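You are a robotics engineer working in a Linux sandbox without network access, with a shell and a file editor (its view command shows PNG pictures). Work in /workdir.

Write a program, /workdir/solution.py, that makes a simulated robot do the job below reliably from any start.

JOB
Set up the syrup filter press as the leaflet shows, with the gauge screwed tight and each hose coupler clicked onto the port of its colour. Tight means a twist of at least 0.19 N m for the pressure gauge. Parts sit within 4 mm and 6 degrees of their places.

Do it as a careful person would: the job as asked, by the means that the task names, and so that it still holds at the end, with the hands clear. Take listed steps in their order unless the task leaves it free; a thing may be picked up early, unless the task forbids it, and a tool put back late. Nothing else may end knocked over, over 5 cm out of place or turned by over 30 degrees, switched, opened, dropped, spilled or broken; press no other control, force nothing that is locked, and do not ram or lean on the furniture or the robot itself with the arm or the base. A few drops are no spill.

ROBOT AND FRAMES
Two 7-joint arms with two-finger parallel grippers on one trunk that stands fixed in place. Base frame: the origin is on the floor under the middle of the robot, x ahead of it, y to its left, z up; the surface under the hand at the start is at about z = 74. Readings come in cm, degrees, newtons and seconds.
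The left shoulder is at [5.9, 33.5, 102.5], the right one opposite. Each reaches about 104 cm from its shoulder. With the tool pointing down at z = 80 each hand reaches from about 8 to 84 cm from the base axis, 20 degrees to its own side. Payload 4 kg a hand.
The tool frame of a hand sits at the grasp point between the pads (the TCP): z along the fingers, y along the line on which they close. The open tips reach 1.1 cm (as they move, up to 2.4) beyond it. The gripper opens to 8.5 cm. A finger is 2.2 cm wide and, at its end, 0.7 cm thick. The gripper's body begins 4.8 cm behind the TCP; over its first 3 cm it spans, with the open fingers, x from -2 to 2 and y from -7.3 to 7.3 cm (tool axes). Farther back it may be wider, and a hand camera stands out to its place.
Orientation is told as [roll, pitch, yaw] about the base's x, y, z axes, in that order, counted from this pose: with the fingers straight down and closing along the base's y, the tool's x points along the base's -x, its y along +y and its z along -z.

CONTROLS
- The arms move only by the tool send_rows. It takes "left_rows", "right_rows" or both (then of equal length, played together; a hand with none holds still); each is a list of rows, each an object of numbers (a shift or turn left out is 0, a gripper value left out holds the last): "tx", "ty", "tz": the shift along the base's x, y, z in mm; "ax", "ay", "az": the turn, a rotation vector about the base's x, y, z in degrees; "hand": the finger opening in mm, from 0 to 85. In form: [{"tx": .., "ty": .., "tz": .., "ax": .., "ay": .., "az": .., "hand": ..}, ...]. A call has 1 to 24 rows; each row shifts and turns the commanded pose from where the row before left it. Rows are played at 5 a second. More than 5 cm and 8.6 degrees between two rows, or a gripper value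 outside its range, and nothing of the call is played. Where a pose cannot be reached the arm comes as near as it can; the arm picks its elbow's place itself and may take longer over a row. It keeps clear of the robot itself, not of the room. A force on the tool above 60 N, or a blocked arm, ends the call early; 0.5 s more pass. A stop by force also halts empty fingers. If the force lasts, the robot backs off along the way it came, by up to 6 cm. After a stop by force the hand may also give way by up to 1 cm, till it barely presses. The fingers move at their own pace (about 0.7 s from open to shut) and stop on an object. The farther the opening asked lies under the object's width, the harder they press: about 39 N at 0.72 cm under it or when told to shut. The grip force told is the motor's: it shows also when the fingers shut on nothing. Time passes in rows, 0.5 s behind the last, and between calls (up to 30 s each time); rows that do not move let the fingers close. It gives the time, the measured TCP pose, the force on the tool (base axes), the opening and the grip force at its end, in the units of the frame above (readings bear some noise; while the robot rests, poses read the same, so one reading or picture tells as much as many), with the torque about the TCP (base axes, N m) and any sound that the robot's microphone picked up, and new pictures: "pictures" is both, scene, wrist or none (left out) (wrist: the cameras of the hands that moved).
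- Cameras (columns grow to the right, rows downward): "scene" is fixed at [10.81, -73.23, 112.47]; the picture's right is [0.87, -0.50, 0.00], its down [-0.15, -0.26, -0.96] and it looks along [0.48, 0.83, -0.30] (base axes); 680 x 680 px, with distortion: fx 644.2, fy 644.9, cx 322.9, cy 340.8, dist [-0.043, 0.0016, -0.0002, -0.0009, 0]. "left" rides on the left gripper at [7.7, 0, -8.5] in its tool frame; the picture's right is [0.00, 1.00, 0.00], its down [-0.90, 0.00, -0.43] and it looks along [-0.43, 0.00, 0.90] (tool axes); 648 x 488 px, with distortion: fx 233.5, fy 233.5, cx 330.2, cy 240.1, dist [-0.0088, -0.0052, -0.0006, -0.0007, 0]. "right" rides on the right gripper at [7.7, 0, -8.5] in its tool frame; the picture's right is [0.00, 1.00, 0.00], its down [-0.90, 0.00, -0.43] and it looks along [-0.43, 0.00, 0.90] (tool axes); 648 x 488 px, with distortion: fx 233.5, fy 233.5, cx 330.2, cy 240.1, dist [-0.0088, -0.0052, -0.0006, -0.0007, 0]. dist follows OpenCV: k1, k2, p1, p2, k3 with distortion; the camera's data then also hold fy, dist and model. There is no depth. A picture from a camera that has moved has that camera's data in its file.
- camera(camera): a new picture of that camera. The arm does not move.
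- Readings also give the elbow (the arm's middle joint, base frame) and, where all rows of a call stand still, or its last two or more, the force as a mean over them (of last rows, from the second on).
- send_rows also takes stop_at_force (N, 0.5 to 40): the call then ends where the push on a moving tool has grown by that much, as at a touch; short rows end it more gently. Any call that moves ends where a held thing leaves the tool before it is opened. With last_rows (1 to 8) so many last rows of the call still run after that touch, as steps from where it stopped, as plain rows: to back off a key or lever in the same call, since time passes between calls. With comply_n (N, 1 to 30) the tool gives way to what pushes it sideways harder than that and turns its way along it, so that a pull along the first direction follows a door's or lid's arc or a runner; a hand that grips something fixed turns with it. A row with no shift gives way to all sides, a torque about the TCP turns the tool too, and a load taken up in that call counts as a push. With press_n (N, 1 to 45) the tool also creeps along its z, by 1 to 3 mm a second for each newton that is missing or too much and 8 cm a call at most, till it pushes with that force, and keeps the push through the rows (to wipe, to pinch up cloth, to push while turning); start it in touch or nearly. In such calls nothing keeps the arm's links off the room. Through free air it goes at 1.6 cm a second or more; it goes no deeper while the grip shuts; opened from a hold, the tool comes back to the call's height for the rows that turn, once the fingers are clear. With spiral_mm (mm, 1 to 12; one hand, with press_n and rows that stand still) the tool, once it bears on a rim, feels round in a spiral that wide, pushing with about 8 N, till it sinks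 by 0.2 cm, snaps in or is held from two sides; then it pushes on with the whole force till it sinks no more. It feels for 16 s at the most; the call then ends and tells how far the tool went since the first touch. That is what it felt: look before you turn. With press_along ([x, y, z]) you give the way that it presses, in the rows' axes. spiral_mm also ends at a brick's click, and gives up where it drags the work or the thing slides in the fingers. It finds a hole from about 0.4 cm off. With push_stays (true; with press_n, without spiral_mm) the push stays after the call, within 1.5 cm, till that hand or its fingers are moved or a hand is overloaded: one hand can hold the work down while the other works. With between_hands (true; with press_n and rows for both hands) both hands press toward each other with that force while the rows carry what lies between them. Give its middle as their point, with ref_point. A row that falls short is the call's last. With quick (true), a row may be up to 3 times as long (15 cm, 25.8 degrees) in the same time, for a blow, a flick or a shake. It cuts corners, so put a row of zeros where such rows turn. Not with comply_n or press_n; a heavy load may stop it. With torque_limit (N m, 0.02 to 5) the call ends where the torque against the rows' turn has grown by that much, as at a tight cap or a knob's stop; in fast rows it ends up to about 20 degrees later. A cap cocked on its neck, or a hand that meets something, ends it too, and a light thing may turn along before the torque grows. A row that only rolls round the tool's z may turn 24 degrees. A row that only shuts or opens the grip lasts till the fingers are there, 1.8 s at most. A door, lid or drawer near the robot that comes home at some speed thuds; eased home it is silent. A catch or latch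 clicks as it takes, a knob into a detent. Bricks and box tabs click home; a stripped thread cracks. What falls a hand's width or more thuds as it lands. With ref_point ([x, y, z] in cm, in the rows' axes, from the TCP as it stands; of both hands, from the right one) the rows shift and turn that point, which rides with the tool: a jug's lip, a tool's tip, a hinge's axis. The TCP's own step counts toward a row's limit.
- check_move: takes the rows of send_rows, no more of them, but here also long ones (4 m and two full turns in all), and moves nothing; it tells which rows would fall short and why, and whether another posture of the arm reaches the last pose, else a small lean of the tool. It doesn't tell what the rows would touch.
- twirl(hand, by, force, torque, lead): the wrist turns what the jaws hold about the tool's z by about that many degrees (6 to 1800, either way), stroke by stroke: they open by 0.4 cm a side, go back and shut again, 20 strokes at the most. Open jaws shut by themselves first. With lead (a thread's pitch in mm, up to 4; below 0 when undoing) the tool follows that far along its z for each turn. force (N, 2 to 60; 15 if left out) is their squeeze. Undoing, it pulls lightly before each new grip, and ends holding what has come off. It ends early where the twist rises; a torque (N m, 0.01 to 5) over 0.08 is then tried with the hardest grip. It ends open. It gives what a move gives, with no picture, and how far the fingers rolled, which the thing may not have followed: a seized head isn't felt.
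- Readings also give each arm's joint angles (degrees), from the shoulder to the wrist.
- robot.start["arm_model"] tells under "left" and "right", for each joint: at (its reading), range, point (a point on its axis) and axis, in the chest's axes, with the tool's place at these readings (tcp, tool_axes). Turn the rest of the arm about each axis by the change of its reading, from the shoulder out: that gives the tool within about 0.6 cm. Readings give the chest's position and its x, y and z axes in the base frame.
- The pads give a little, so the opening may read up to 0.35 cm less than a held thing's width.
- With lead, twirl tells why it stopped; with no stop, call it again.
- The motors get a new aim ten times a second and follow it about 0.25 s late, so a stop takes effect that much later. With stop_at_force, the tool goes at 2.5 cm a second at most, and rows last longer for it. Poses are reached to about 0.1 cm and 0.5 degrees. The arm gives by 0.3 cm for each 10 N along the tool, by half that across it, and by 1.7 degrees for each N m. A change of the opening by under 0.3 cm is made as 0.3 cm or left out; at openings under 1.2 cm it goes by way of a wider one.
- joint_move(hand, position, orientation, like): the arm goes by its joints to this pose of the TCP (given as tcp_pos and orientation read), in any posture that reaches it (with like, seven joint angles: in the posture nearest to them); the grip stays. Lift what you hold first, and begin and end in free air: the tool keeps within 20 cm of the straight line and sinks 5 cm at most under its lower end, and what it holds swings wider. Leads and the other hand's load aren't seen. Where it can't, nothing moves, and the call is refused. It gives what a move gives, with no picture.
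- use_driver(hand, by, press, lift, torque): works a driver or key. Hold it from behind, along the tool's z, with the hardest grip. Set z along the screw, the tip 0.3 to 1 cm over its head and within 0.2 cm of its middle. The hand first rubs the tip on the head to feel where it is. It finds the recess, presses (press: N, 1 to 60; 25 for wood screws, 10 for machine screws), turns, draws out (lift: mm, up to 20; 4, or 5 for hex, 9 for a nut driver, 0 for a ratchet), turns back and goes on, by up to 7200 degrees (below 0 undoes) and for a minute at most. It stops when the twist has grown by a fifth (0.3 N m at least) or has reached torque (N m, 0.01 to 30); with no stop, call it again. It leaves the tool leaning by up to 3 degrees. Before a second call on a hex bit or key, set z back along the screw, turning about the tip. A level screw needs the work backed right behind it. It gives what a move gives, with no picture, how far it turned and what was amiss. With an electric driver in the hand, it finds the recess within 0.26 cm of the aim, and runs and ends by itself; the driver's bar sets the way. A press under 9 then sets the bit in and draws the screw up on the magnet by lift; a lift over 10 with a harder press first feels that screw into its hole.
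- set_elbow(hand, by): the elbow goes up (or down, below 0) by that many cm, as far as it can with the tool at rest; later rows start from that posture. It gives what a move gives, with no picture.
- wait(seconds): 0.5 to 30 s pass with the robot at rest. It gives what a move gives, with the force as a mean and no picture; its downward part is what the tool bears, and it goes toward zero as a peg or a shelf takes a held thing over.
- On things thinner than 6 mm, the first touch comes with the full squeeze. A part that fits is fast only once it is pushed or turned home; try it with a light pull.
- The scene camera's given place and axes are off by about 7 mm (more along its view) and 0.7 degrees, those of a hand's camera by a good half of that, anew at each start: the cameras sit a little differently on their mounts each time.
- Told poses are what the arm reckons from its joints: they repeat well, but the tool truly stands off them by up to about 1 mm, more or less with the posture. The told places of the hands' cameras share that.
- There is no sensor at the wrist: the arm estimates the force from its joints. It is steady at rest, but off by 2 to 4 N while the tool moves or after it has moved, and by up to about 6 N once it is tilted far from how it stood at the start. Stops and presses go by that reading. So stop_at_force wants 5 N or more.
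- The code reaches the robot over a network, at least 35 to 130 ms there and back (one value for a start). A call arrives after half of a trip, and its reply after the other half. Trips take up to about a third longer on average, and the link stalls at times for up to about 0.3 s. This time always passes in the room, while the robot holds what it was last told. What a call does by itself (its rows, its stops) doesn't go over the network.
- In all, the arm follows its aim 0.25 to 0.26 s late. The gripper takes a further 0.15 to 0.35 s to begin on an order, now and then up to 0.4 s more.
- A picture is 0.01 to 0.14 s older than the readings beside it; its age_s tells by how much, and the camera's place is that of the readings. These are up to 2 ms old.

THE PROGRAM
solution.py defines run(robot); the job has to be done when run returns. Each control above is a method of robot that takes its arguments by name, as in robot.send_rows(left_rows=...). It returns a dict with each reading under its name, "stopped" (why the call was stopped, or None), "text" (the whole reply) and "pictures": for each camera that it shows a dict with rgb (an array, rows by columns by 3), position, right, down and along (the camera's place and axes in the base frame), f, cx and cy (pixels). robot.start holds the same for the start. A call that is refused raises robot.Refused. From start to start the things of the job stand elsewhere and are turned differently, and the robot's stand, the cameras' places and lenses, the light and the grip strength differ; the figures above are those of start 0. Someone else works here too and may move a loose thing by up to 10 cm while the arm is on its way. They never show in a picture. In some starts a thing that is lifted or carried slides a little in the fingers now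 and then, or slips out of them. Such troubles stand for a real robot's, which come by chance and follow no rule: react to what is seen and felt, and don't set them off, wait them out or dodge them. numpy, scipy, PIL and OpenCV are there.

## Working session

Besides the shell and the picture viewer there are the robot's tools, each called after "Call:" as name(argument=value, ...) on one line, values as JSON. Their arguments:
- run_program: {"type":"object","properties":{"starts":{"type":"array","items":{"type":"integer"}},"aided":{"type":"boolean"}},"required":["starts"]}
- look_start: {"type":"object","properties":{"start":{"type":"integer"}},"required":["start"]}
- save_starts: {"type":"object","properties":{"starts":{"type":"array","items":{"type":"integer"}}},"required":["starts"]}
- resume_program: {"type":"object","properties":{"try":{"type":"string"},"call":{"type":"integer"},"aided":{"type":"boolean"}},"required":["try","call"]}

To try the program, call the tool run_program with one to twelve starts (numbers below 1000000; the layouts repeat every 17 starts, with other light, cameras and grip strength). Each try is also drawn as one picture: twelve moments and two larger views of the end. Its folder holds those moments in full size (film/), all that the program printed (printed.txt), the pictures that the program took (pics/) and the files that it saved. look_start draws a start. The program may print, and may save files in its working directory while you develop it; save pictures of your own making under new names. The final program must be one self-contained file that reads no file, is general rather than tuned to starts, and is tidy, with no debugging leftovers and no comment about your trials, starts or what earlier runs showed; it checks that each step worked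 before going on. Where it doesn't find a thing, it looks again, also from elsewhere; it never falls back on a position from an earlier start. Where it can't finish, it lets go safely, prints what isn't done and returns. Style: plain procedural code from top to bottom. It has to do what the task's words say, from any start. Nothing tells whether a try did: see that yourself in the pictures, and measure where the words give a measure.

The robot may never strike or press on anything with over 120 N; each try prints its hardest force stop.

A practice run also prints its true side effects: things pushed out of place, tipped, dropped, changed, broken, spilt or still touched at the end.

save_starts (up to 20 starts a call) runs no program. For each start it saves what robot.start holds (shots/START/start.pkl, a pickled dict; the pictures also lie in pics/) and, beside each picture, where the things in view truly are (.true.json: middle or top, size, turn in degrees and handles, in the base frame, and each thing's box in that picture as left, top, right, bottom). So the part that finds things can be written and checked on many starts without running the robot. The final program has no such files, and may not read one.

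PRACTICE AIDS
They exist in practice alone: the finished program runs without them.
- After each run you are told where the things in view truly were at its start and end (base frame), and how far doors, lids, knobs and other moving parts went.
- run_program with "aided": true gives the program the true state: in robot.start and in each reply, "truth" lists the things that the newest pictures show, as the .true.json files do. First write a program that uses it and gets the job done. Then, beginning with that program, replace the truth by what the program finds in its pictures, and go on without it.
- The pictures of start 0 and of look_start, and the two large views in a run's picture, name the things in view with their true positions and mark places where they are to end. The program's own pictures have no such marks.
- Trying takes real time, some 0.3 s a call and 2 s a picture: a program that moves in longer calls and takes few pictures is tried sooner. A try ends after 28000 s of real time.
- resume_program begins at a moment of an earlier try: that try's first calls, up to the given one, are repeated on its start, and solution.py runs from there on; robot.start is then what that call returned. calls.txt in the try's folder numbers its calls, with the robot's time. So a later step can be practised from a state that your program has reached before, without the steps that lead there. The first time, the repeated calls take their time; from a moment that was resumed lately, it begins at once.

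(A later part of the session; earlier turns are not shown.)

View /workdir/tmp/s.png

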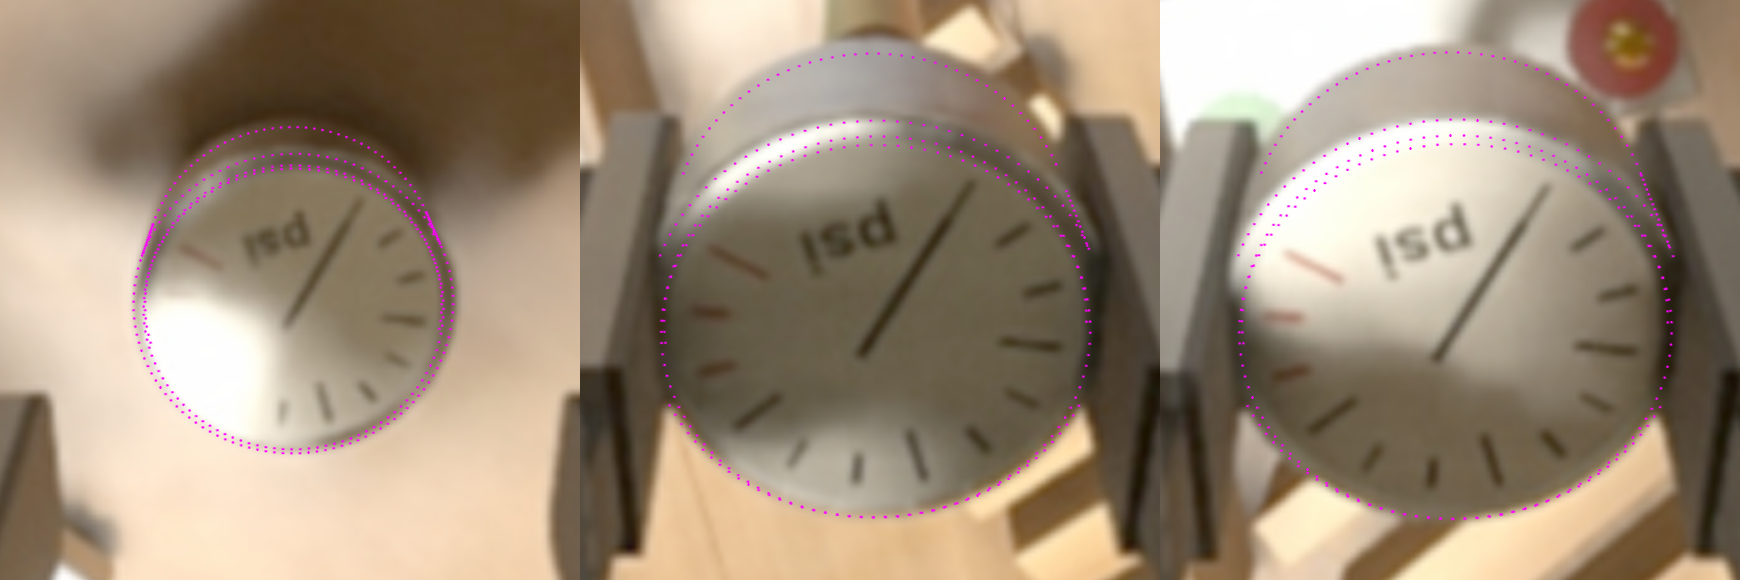

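```bash
cd /workdir && wc -l src/*.py && cat src/a_base.py
```

```text
  275 src/a_base.py
  308 src/b_vision.py
  259 src/c_arm.py
  167 src/d_plan.py
   86 src/e_steps.py
  121 src/f_steps.py
   16 src/y_dev.py
 1232 total
"""Sets up the syrup filter press: plates, wedge, hose couplers, pressure gauge.

Things are found by fitting their outlines to the pictures of the hand cameras.
Grips and ways are chosen by testing reach and clearance against those shapes.
Lengths are in cm, angles in degrees; a pose is a 4 x 4 matrix in the base frame.
"""
from functools import lru_cache
from heapq import heapify, heappop, heappush
from itertools import product
from types import SimpleNamespace as Record

import cv2
import numpy as np
from numpy.linalg import inv, norm
from scipy.spatial.transform import Rotation

S = Record()  # all that is known during one run; filled in by begin()

HANDS = ("left", "right")
SIDE = {"left": 1, "right": -1}
OTHER = {"left": "right", "right": "left"}
UP = np.array([0.0, 0.0, 1.0])
FINGERS_DOWN = np.diag([-1.0, 1.0, -1.0, 1.0])
TABLE_HEIGHT = 74.0


# ---------------------------------------------------------------- poses

def frame(at=(0, 0, 0), yaw=0.0, pitch=0.0, roll=0.0):
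    pose = np.eye(4)
    pose[:3, :3] = Rotation.from_euler("xyz", [roll, pitch, yaw], degrees=True).as_matrix()
    pose[:3, 3] = at
    return pose


def apply(pose, points):
    return np.asarray(points, float) @ pose[:3, :3].T + pose[:3, 3]


def shifted(pose, by):
    pose = pose.copy()
    pose[..., :3, 3] += by
    return pose


def turned(pose, vector, pivot):
    turn = np.eye(4)
    turn[:3, :3] = Rotation.from_rotvec(vector, degrees=True).as_matrix()
    turn[:3, 3] = pivot - turn[:3, :3] @ pivot
    return turn @ pose


def backed(tool, by):
    return shifted(tool, -by * tool[..., :3, 2])


def difference(start, end):
    """The shift and the rotation vector that lead from one pose to another."""
    turn = Rotation.from_matrix(end[:3, :3] @ start[:3, :3].T).as_rotvec(degrees=True)
    return end[:3, 3] - start[:3, 3], turn


def heading(vector):
    return np.degrees(np.arctan2(vector[1], vector[0]))


def lean(pose):
    return np.degrees(np.arccos(np.clip(pose[2, 2], -1, 1)))


def wrap(angle):
    return (angle + 180) % 360 - 180


def unit(vectors):
    return vectors / (norm(vectors, axis=-1, keepdims=True) + 1e-9)


def span(reach, step):
    count = int(round(reach / step))
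    return np.arange(-count, count + 1) * step


# ---------------------------------------------------------------- shapes
# The stand's x runs from its head block to its tail wall; a plate's x goes through
# its thickness. Each origin lies in the middle of the underside, with z up.

STACK = ("frame", "waffle", "frame", "waffle", "frame", "waffle", "frame", "end plate", "wedge")
THICK = {"frame": 2.0, "waffle": 1.2, "end plate": 1.6, "wedge": 2.4}
TALL = {"frame": 11.6, "waffle": 13.0, "end plate": 13.0, "wedge": 14.4}
COLOUR = {"frame": "blue", "waffle": "white", "end plate": "dark", "wedge": "yellow",
          "red coupler": "red", "green coupler": "green", "gauge": "white"}
COUPLERS = ("red coupler", "green coupler")
RACKS = {"frame rack": ("end plate", "frame", "frame", "frame", "frame"),
         "waffle rack": ("waffle", "waffle", "waffle", "wedge")}
TAB_WIDTH, EAR_LOW, EAR_TOP, SLOT_FLOOR = 3.0, 8.1, 9.4, 0.8
HEAD_FACE, TAIL_FACE, RAIL_TOP = -5.73, 10.25, 10.1
PORT_X, PORT_Y, PORT_SEAT, PORT_TOP = -10.35, 5.2, 11.4, 12.6
PIPE_SEAT, PIPE_TOP = 26.2, 27.0
COUPLER_RADIUS, COUPLER_LENGTH = 1.14, 4.6
LEAFLET_ON_PLINTH = frame((0, 0, 8.55), pitch=29.8)


def box(x, y, z, drawn=True):
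    """A solid: middle, half sizes, whether it is round, whether its edges show."""
    limits = np.array([v if np.ndim(v) else (-v, v) for v in (x, y, z)], float)
    return np.r_[limits.mean(1), abs(limits[:, 1] - limits[:, 0]) / 2, 0, drawn]


def drum(x, y, radius, z, drawn=True):
    return np.array([x, y, np.mean(z), radius, radius, (z[1] - z[0]) / 2, 1, drawn])


def ring(x, y, z, radius):
    angles = np.radians(np.arange(0, 360, 45))
    return [(x + radius * np.cos(a), y + radius * np.sin(a), z) for a in angles]


def slots(rack):
    return [np.array([5.0 * i - 2.5 * (len(RACKS[rack]) - 1), 0, SLOT_FLOOR])
            for i in range(len(RACKS[rack]))]


def holder_solids(rack):
    half = 2.5 * len(RACKS[rack]) + 0.4
    cuts = [slot[0] + side * (THICK[kind] / 2 + 0.15)
            for slot, kind in zip(slots(rack), RACKS[rack]) for side in (-1, 1)]
    walls = np.reshape([-half, *cuts, half], (-1, 2))
    return [box(half, 6, (0, SLOT_FLOOR))] + [box(wall, 6, (SLOT_FLOOR, 5)) for wall in walls]


@lru_cache(None)
def solids(kind):
    if kind in THICK:
        half = THICK[kind] / 2
        rows = [box(half, 7.2, (EAR_LOW, EAR_TOP)), box(half, TAB_WIDTH / 2, (EAR_TOP, TALL[kind]))]
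        if kind == "frame":
            rows += [box(half, 5.45, z) for z in ((0.3, 1.3), (6.9, EAR_LOW))]
            rows += [box(half, (4.2 * side, 5.45 * side), (1.3, 6.9)) for side in (-1, 1)]
        elif kind == "wedge":
            rows += [box(half, 5.45, (4.5, EAR_LOW)), box(half, 5.45, (3.0, 4.5), False)]
        else:
            rows += [box(half, 5.45, (0.3, EAR_LOW))]
        rows += [box(0.5, 5.0, (0, 3.0 if kind == "wedge" else 0.3), False)]
    elif kind in COUPLERS:
        rows = [drum(0, 0, 1.14, (0, 2.42)), drum(0, 0, 0.8, (2.42, 2.8), False),
                drum(0, 0, 0.59, (2.8, 3.7)), drum(0, 0, 0.51, (3.7, 4.6))]
    elif kind == "gauge":
        rows = [drum(0, 0, 0.9, (0, 1.3), False), drum(0, 0, 2.05, (1.3, 3.07))]
    elif kind == "stand":
        rows = [box(12.85, 8, (0, 1.4)), box((-12.22, -5.83), 6.9, (1.4, 11.2)),
                box((10.3, 12.1), 6.9, (1.4, 10.8)), drum(PORT_X, 0, 0.71, (11.2, PIPE_SEAT)),
                drum(PORT_X, 0, 0.45, (PIPE_SEAT, PIPE_TOP))]
        for side in (-1, 1):
            rows += [box((-5.83, 10.3), (5.66 * side, 6.52 * side), (8.9, RAIL_TOP)),
                     drum(PORT_X, PORT_Y * side, 1.49, (11.2, PORT_SEAT)),
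                     drum(PORT_X, PORT_Y * side, 0.52, (PORT_SEAT, PORT_TOP))]
    elif kind in RACKS:
        rows = holder_solids(kind)
        for slot, plate in zip(slots(kind), RACKS[kind]):
            rows += list(solids(plate) + np.r_[slot, np.zeros(5)])
    elif kind == "leaflet":
        rows = [box((0, 0.1), 21, (0, 30.0))]
    elif kind == "plinth":
        rows = [box((-0.7, 19.7), 24.9, (0, 8.0)), box((8, 19), 21, (8.0, 20), False)]
    else:
        rows = holder_solids(kind.replace("holder", "rack"))
    return np.array(rows)


@lru_cache(None)
def marks(kind):
    """Points on a thing's surface, by the colour they should show."""
    if kind in THICK:
        half = THICK[kind] / 2
        points = [(0, y, EAR_TOP) for y in (-6.5, -4.5, -2.5, 2.5, 4.5, 6.5)] + [(0, 0, TALL[kind])]
        points += [(x, y, z) for x in (-half, half)
                   for y, z in ((0, 10.5), (-6, 8.8), (6, 8.8), (-4.9, 6), (4.9, 6))]
        found = {COLOUR[kind]: points}
    elif kind in COUPLERS:
        found = {COLOUR[kind]: [p for z in (0.4, 1.2, 2.0) for p in ring(0, 0, z, 1.14)]}
    elif kind == "gauge":
        found = {"white": ring(0, 0, 3.07, 0.6) + ring(0, 0, 3.07, 1.4)}
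    elif kind == "stand":
        found = {"red": ring(PORT_X, -PORT_Y, PORT_SEAT, 1.0),
                 "green": ring(PORT_X, PORT_Y, PORT_SEAT, 1.0)}
    elif kind == "leaflet":
        found = {"white": [(0, y, z) for y in (-20, -10, 0, 10, 20) for z in (1, 8, 15, 22, 29)]}
    else:
        found = {}
        for slot, plate in zip(slots(kind), RACKS[kind]) if kind in RACKS else ():
            found.setdefault(COLOUR[plate], []).extend(marks(plate)[COLOUR[plate]][:7] + slot)
    return {colour: np.array(points, float) for colour, points in found.items()}


def tip_reach(opening):
    """How far the finger tips stand beyond the TCP."""
    return np.sqrt(5.7 ** 2 - (opening / 2 - 0.6) ** 2) - 3.3


def finger_solids(opening):
    gap, tip = opening / 2, tip_reach(opening)
    halves = [(1.1, (gap, gap + 0.72), (tip - 3.75, tip)), (0.8, (gap + 0.72, gap + 1.45), (tip - 4.4, tip - 0.6))]
    return np.array([box(x, side * np.array(y), z) for x, y, z in halves for side in (-1, 1)])


def link_solids(opening):
    """The bars that carry the fingers, each as a chain of small blocks."""
    gap, tip = opening / 2, tip_reach(opening)
    swing = np.arcsin((0.6 - gap) / 5.7) + 0.58
    knuckle = (3.06 + 3.17 * np.cos(swing), 3.17 * np.sin(swing) - 8.35)
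    inner, outer = (gap + 0.75, tip - 4.45), (gap + 2.55, tip - 5.1)
    bars = [(1.85, inner, (1.32, -7.75), 7), (1.35, outer, knuckle, 7), (1.35, knuckle, (3.06, -8.35), 4),
            (0.8, inner, outer, 3)]
    return np.array([box(x, (side * y - 0.55, side * y + 0.55), (z - 0.55, z + 0.55))
                     for x, one, two, count in bars for y, z in np.linspace(one, two, count) for side in (-1, 1)])


def palm_solids():
    """The gripper's body with the camera and its bracket."""
    return np.array([box(2.0, 3.7, (-10, -7.6)), box(2.0, 2.0, (-7.6, -5.0)), drum(0, 0, 3.8, (-22, -10)),
                     box((-5.4, -3), 1.75, (-12, -8.2)), box((3.5, 7.5), 4.7, (-16.4, -14)),
                     box((3.7, 7), 0.6, (-12.5, -10)), box((6.5, 9.8), 1.3, (-11.4, -8.2))])


def thing(kind, pose):
    return Record(kind=kind, pose=pose, solids=solids(kind))


def gather(things):
    """All solids of some things, each with its own axes and middle in the base frame."""
    rows = np.vstack([t.solids for t in things])
    return Record(axes=np.array([t.pose[:3, :3] for t in things for _ in t.solids]),
                  middle=np.vstack([apply(t.pose, t.solids[:, :3]) for t in things]),
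                  half=rows[:, 3:6], round=rows[:, 6] > 0)


def distance(world, points, within=8.0):
    """From each point to the nearest solid (below zero inside), told up to a limit."""
    nearest = np.full(len(points), float(within))
    extent = np.einsum("mij,mj->mi", abs(world.axes), world.half) + within
    close = ((world.middle + extent > points.min(0)) & (world.middle - extent < points.max(0))).all(1)
    for axes, middle, half, is_round in zip(world.axes[close], world.middle[close], world.half[close],
                                            world.round[close]):
        offset = points - middle
        near = np.flatnonzero(np.einsum("ij,ij->i", offset, offset) < (norm(half) + within) ** 2)
        if len(near):
            local = axes.T @ offset[near].T
            if is_round:
                out = np.array([np.hypot(local[0], local[1]) - half[0], abs(local[2]) - half[2]])
            else:
                out = abs(local) - half[:, None]
            gap = np.sqrt((np.maximum(out, 0) ** 2).sum(0)) + np.minimum(out.max(0), 0)
            nearest[near] = np.minimum(nearest[near], gap)
    return nearest


def hidden(world, eye, points):
    """Which points cannot be seen from the eye."""
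    scale = world.axes / np.maximum(world.half - 0.03, 0.01)[:, None, :]
    start = np.einsum("mi,mij->jm", eye - world.middle, scale)[..., None]
    ray = scale.transpose(2, 0, 1) @ (points - eye).T + 1e-9
    one, two = (-1 - start) / ray, (1 - start) / ray
    enter, leave = np.minimum(one, two), np.maximum(one, two)
    if world.round.any():
        s, r = start[:2, world.round], ray[:2, world.round]
        a, b = (r * r).sum(0), (r * s).sum(0)
        root = np.sqrt(np.maximum(b * b - a * ((s * s).sum(0) - 1), 0))
        enter[:2, world.round], leave[:2, world.round] = (-b - root) / a, (-b + root) / a
    enter, leave = enter.max(0), leave.min(0)
    return ((enter < leave) & (enter < 1) & (leave > 0)).any(0)


def others(*left_out):
    return [t for t in S.things if not any(t is one for one in left_out)]
```

```bash
cd /workdir && cat src/b_vision.py
```

```text
# ---------------------------------------------------------------- seeing

def make_view(hand, reply):
    picture = reply["pictures"][hand]
    lens = np.array([[picture["f"], 0, picture["cx"]],
                     [0, picture.get("fy", picture["f"]), picture["cy"]], [0, 0, 1]], float)
    rgb = np.asarray(picture["rgb"], np.float32)
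    grid = cv2.initUndistortRectifyMap(lens, np.array(picture.get("dist", np.zeros(5)), float),
                                       None, lens, rgb.shape[1::-1], cv2.CV_32FC1)
    rgb = cv2.remap(rgb, *grid, cv2.INTER_CUBIC, borderMode=cv2.BORDER_REPLICATE)
    pose = frame(picture["position"])
    axes = np.column_stack([picture[axis] for axis in ("right", "down", "along")])
    pose[:3, :3] = Rotation.from_matrix(axes).as_matrix()
    opening = reply[hand + "_grip_width"]
    gripper = np.vstack([finger_solids(opening), link_solids(opening), palm_solids()[:2]])
    gripper[:, 3:6] += 0.15
    return Record(hand=hand, told=pose, lens=lens, maps={},
                  rgb=np.clip(cv2.GaussianBlur(rgb, (0, 0), 0.6), 0, 255),
                  gripper=Record(pose=tool_pose(hand, reply), solids=gripper))


def camera_pose(view):
    return view.told @ S.mount[view.hand]


def projection(view):
    return view.lens @ inv(camera_pose(view))[:3]


def ramp(value, low, high):
    return np.clip((value - low) / (high - low), 0, 1)


def colour_map(view, colour, slack=0):
    """How much each pixel, or one within the slack, looks like a colour."""
    if (colour, slack) not in view.maps:
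        hue, vivid, light = cv2.split(cv2.cvtColor(view.rgb / 255, cv2.COLOR_RGB2HSV))
        if colour == "white":
            match = ramp(vivid, 0.36, 0.22) * ramp(light, 0.35, 0.55)
        elif colour == "dark":
            match = ramp(vivid, 0.55, 0.4) * ramp(light, 0.9, 0.6) * ramp(abs(hue - 215), 20, 40)
        else:
            middle, width, least = {"red": (0, 15, 0.3), "green": (125, 50, 0.14),
                                    "blue": (215, 25, 0.2), "yellow": (50, 12, 0.5)}[colour]
            match = (ramp(abs(wrap(hue - middle)), width + 3, width - 3)
                     * ramp(vivid, least * 0.7, least * 1.2) * ramp(light, 0.06, 0.14))
        view.maps[colour, slack] = cv2.dilate(match, np.ones((2 * slack + 1,) * 2, np.uint8))
    return view.maps[colour, slack]


def edge_map(view, blur):
    """The edge direction at each pixel, as a complex number of twice its angle."""
    if blur not in view.maps:
        across, down = (cv2.Sobel(view.rgb, -1, *order, scale=1 / 8) for order in ((1, 0), (0, 1)))
        xx, yy, xy = (cv2.GaussianBlur(term.sum(2), (0, 0), 0.6)
                      for term in (across * across, down * down, across * down))
        power = xx + yy
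        power = np.maximum(power, 0.5 * cv2.dilate(power, np.ones((3, 3), np.uint8))) + 60
        real, imaginary = (cv2.GaussianBlur(term / power, (0, 0), blur) for term in (xx - yy, 2 * xy))
        view.maps[blur] = real + 1j * imaginary
    return view.maps[blur]


@lru_cache(None)
def fixed_edges(kind, step):
    """Points and directions along the edges and rims of a shape."""
    whole = gather([thing(kind, np.eye(4))])
    points, directions, axes = [], [], np.eye(3)
    for middle, half, (is_round, drawn) in (np.split(row, [3, 6]) for row in solids(kind)):
        if drawn and is_round:
            angles = np.linspace(0, 2 * np.pi, max(12, int(9 * half[0] / step)), endpoint=False)
            out = np.c_[np.cos(angles), np.sin(angles), 0 * angles]
            for end in (-1, 1):
                points.append(middle + half * (out + end * UP))
                directions.append(np.cross(UP, out))
        elif drawn:
            for axis, one, two in product(range(3), (-1, 1), (-1, 1)):
                first, second = one * axes[axis - 1], two * axes[axis - 2]
                along = np.linspace(-1, 1, int(2 * half[axis] / step) + 3)[1:-1, None]
                line = middle + half * (first + second + along * axes[axis])
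                filled = [distance(whole, line + 0.03 * nudge) < 0
                          for nudge in (first - second, second - first, first + second)]
                line = line[~(filled[0] | filled[1]) | filled[2]]
                points.append(line)
                directions.append(np.tile(axes[axis], (len(line), 1)))
    return np.vstack(points), np.vstack(directions)


def outline(item, eye, step):
    """Edge points and directions in the base frame, with the flanks of round solids."""
    points, directions = ([part] for part in fixed_edges(item.kind, step))
    eye = apply(inv(item.pose), eye)
    for solid in item.solids[(item.solids[:, 6:].min(1) > 0) & (item.solids[:, 5] > 0.2)]:
        middle, half = solid[:3], solid[3:6]
        toward = (eye - middle)[:2]
        if norm(toward) > half[0]:
            along = np.linspace(-1, 1, int(3 * half[2] / step) + 3)[1:-1, None]
            for side in (-1, 1):
                angle = np.radians(heading(toward)) + side * np.arccos(half[0] / norm(toward))
                points.append(middle + half * ([np.cos(angle), np.sin(angle), 0] + along * UP))
                directions.append(np.tile(UP, (len(along), 1)))
    return apply(item.pose, np.vstack(points)), np.vstack(directions) @ item.pose[:3, :3].T


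def pixels(matrix, points):
    rays = points @ matrix[:, :3].T + matrix[:, 3]
    return rays[:, :2] / np.maximum(rays[:, 2:], 0.01)


def in_sight(view, points, world):
    at = pixels(projection(view), points)
    seen = ((at > 6) & (at < np.array(view.rgb.shape[1::-1]) - 7)).all(1)
    seen[seen] = ~hidden(world, camera_pose(view)[:3, 3], points[seen])
    return seen


def seen_edges(view, item, world, step):
    """The visible edge points of a thing, their pixels and their normals in the picture."""
    points, directions = outline(item, camera_pose(view)[:3, 3], step)
    seen = in_sight(view, points, world)
    points, matrix = points[seen], projection(view)
    at = pixels(matrix, points)
    along = unit(pixels(matrix, points + 0.01 * directions[seen]) - at)
    return points, at, along[:, ::-1] * [-1, 1]


def sample_step(item):
    return 0.25 if item.kind in COUPLERS + ("gauge",) else 0.4 if item.kind in THICK else 0.7


def look_up(image, matrix, points, shifts):
    """Values of an image under points, for each shift of them."""
    rays = (points @ matrix[:, :3].T + matrix[:, 3]).T.astype(np.float32)
    rays = rays[:, None, :] + (matrix[:, :3] @ shifts.T).astype(np.float32)[:, :, None]
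    column, row = (rays[:2] / np.maximum(rays[2], 0.1) + 0.5).astype(np.int32)
    return image[row.clip(0, image.shape[0] - 1), column.clip(0, image.shape[1] - 1)]


def agreement(found, normals):
    return (found @ (normals[:, 0] - 1j * normals[:, 1]) ** 2).real


def likeness(item, views, shifts=np.zeros((1, 3)), blur=0.5):
    """From 0 to 1, how well a thing's edges and colours agree with the views, for each shift."""
    sums, counts = {"edge": np.zeros(len(shifts))}, {"edge": 8}
    for view in views:
        world, matrix = gather(others(item) + [item, view.gripper]), projection(view)
        points, _, normals = seen_edges(view, item, world, sample_step(item) * (2 if blur > 1 else 1))
        found = look_up(edge_map(view, blur), matrix, points, shifts)
        sums["edge"] += agreement(found, normals)
        counts["edge"] += len(points)
        for colour, spots in marks(item.kind).items():
            spots = apply(item.pose, spots)
            spots = spots[in_sight(view, spots, world)]
            found = look_up(colour_map(view, colour, int(blur)), matrix, spots, shifts)
            sums[colour] = sums.get(colour, 0.25) + found.sum(1)
            counts[colour] = counts.get(colour, 0.5) + len(spots)
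    score = np.maximum(sums.pop("edge"), 0) / counts["edge"]
    for colour, total in sums.items():
        score = score * ramp(total / counts[colour], 0, 0.7) ** (1 / len(sums))
    return score


def best_pose(item, views, poses, shifts, blur):
    """Puts a thing at the best of some poses and shifts; returns its likeness there."""
    best = (-1, item.pose)
    for item.pose in poses:
        score = likeness(item, views, shifts, blur)
        if score.max() > best[0]:
            best = (score.max(), shifted(item.pose, shifts[score.argmax()]))
    item.pose = best[1]
    return best[0]


def level_shifts(reach, step):
    return np.array(list(product(span(reach, step), span(reach, step), [0.0])))


def find_edges(view, at, normals, reach):
    """How far along each normal the picture has an edge, and how clear it is."""
    if reach > 4:
        jumps = level_shifts(reach, 1)[:, :2]
        edges = edge_map(view, 1.0)
        column, row = (at + jumps[:, None]).round().astype(int).transpose(2, 0, 1)
        found = edges[row.clip(0, edges.shape[0] - 1), column.clip(0, edges.shape[1] - 1)]
        jump = jumps[agreement(found, normals).argmax()]
        offset, weight = find_edges(view, at + jump, normals, 3)
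        return offset + normals @ jump, weight
    steps = span(reach + 1, 0.5)
    profile = 0
    for aside in (-1, 0, 1):
        line = (at + aside * normals[:, ::-1] * [-1, 1])[:, None] + steps[:, None] * normals[:, None]
        profile = profile + cv2.remap(view.rgb, line.astype(np.float32), None, cv2.INTER_CUBIC,
                                      borderMode=cv2.BORDER_REPLICATE) / 3
    slope = norm(profile[:, 2:] - profile[:, :-2], axis=2)
    before, middle, after = slope[:, :-2], slope[:, 1:-1], slope[:, 2:]
    merit = (middle > before) * (middle >= after) * np.sqrt(middle) * np.exp(-(steps[2:-2] / reach) ** 2)
    best = np.arange(len(at)), merit.argmax(1)
    a, b, c = before[best], middle[best], after[best]
    offset = steps[2:-2][best[1]] + np.clip(0.25 * (a - c) / (a - 2 * b + c - 1e-6), -0.5, 0.5)
    return offset, ramp(b, 5, 30) * (merit[best] > 0)


def refine(items, views, spread, reaches=(4, 3, 2, 1.5), axes=None, calibrate=()):
    """Fits poses, and the mounts of some hands' cameras, to the edges in the views.

    spread tells how far the three shifts and three turns may be off, in the given
    frame or else along the base's axes about the thing's origin.
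    """
    firmness = 1 / np.r_[np.tile(np.maximum(spread, 1e-4), len(items)), [0.5] * 6 * len(calibrate)] ** 2
    moved = np.zeros(len(firmness))
    for reach in reaches:
        blocks, errors, weights = [], [], []
        for view, (index, item) in product(views, enumerate(items)):
            world = gather(others(*items) + items + [view.gripper])
            points, at, normals = seen_edges(view, item, world, sample_step(item))
            if len(points) == 0:
                continue
            matrix = projection(view)
            depth = points @ matrix[2, :3] + matrix[2, 3]
            slope = (normals @ matrix[:2, :3] - np.outer((normals * at).sum(1), matrix[2, :3])) / depth[:, None]
            block = np.zeros((len(points), len(firmness)))
            columns = [(index, frame(item.pose[:3, 3]) if axes is None else axes, 1)]
            if view.hand in calibrate:
                columns.append((len(items) + calibrate.index(view.hand), camera_pose(view), -1))
            for column, base, sign in columns:
                twist = np.radians(np.cross(points - base[:3, 3], slope))
                block[:, 6 * column:6 * column + 6] = sign * np.c_[slope @ base[:3, :3], twist @ base[:3, :3]]
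            error, weight = find_edges(view, at, normals, reach)
            blocks.append(block)
            errors.append(error)
            weights.append(weight / 3)
        if not blocks:
            return
        block, error, weight = np.vstack(blocks), np.concatenate(errors), np.concatenate(weights)
        change = np.zeros(len(firmness))
        for _ in range(6):
            trust = weight / (1 + ((error - block @ change) / (0.3 * reach)) ** 2)
            change = np.linalg.solve(block.T @ (block * trust[:, None]) + np.diag(firmness),
                                     block.T @ (trust * error) - firmness * moved)
        moved += change
        change = change.reshape(-1, 2, 3)
        for item, (shift, turn) in zip(items, change):
            base = frame(item.pose[:3, 3]) if axes is None else axes
            item.pose = shifted(turned(item.pose, base[:3, :3] @ turn, base[:3, 3]), base[:3, :3] @ shift)
        for hand, (shift, turn) in zip(calibrate, change[len(items):]):
            S.mount[hand] = S.mount[hand] @ turned(frame(shift), turn, shift)


def colour_spots(views, colour, height, size, count):
    """Places at a height over the table where the views show a patch of a colour."""
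    xs, ys = np.arange(15, 100, 0.5), np.arange(-110, 110, 0.5)
    grid = np.stack(np.meshgrid(xs, ys, [S.table + height], indexing="ij"), -1).reshape(-1, 3)
    total, looks = np.zeros(len(grid)), np.full(len(grid), 0.5)
    for view in views:
        seen = in_sight(view, grid, gather([view.gripper]))
        match = look_up(colour_map(view, colour, 1), projection(view), grid, np.zeros((1, 3)))[0] * seen
        taken = np.flatnonzero(match > 0.1)
        seen[taken] = in_sight(view, grid[taken], gather(S.things + [view.gripper]))
        total += match * seen
        looks += seen
    plan = (total / looks).reshape(len(xs), len(ys))
    plan = cv2.GaussianBlur(plan, (0, 0), 0.7 * size) - 0.7 * cv2.GaussianBlur(plan, (0, 0), 2 * size)
    peaks = np.flatnonzero((plan == cv2.dilate(plan, np.ones((7, 7), np.uint8))) & (plan > 0.02))
    return grid[peaks[np.argsort(-plan.ravel()[peaks])[:count]]]


def search(kind, views, seeds, resting, reach, yaws):
    """Tries a shape about some seed points; resting is its pose with the seed as origin."""
    best = None
    small = kind in COUPLERS + ("gauge",)
    for seed in seeds:
        item = thing(kind, np.eye(4))
        best_pose(item, views, [frame(seed, yaw) @ resting for yaw in yaws],
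                  level_shifts(reach, 0.25 if small else 0.5), 1.0 if small else 2.0)
        poses = [turned(item.pose, yaw * UP, seed) for yaw in span(6, 1.5)]
        best_pose(item, views, poses, level_shifts(0.8, 0.2), 1.0)
        refine([item], views, (0.5, 0.5, 0, 0, 0, 5), (3, 2))
        item.score = likeness(item, views)[0]
        if best is None or item.score > best.score:
            best = item
    return best


def detect(kind, views):
    """The likeliest place of a thing that rests on the table and is not yet known."""
    around = np.arange(0, 360, 6)
    if kind == "stand":
        reds, greens = (colour_spots(views, colour, PORT_SEAT, 3, 5) for colour in ("red", "green"))
        tries = [([red], frame((-PORT_X, PORT_Y, -PORT_SEAT)), 1.5, heading(green - red) - 90 + span(15, 3))
                 for red, green in product(reds, greens) if abs(norm(green - red) - 2 * PORT_Y) < 2.5]
    elif kind == "frame rack":
        tries = [(colour_spots(views, "blue", 10, 10, 2), frame((-2.5, 0, -10)), 6, around)]
    elif kind == "waffle rack":
        tries = [(colour_spots(views, "yellow", 10, 6, 3), frame((-7.5, 0, -10)), 5, around)]
    elif kind == "leaflet":
        seed = S.stand.pose[:3, 3] + [15, 0, 8.4]
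        tries = [([seed], frame(pitch=30), 12, span(21, 3))]
    elif kind == "gauge":
        tries = [(colour_spots(views, "white", 3.07, 4, 8), frame((0, 0, -3.07)), 1.5, [0])]
    else:
        seeds = colour_spots(views, COLOUR[kind], 1.15, 2.5, 3)
        tries = [(seeds, frame((-1.3, 0, 0), pitch=90), 1.25, around[::2]),
                 (seeds, frame((0, 0, -1.15)), 1.25, [0])]
    found = [search(kind, views, *one) for one in tries]
    return max(filter(None, found), key=lambda item: item.score, default=None)
```

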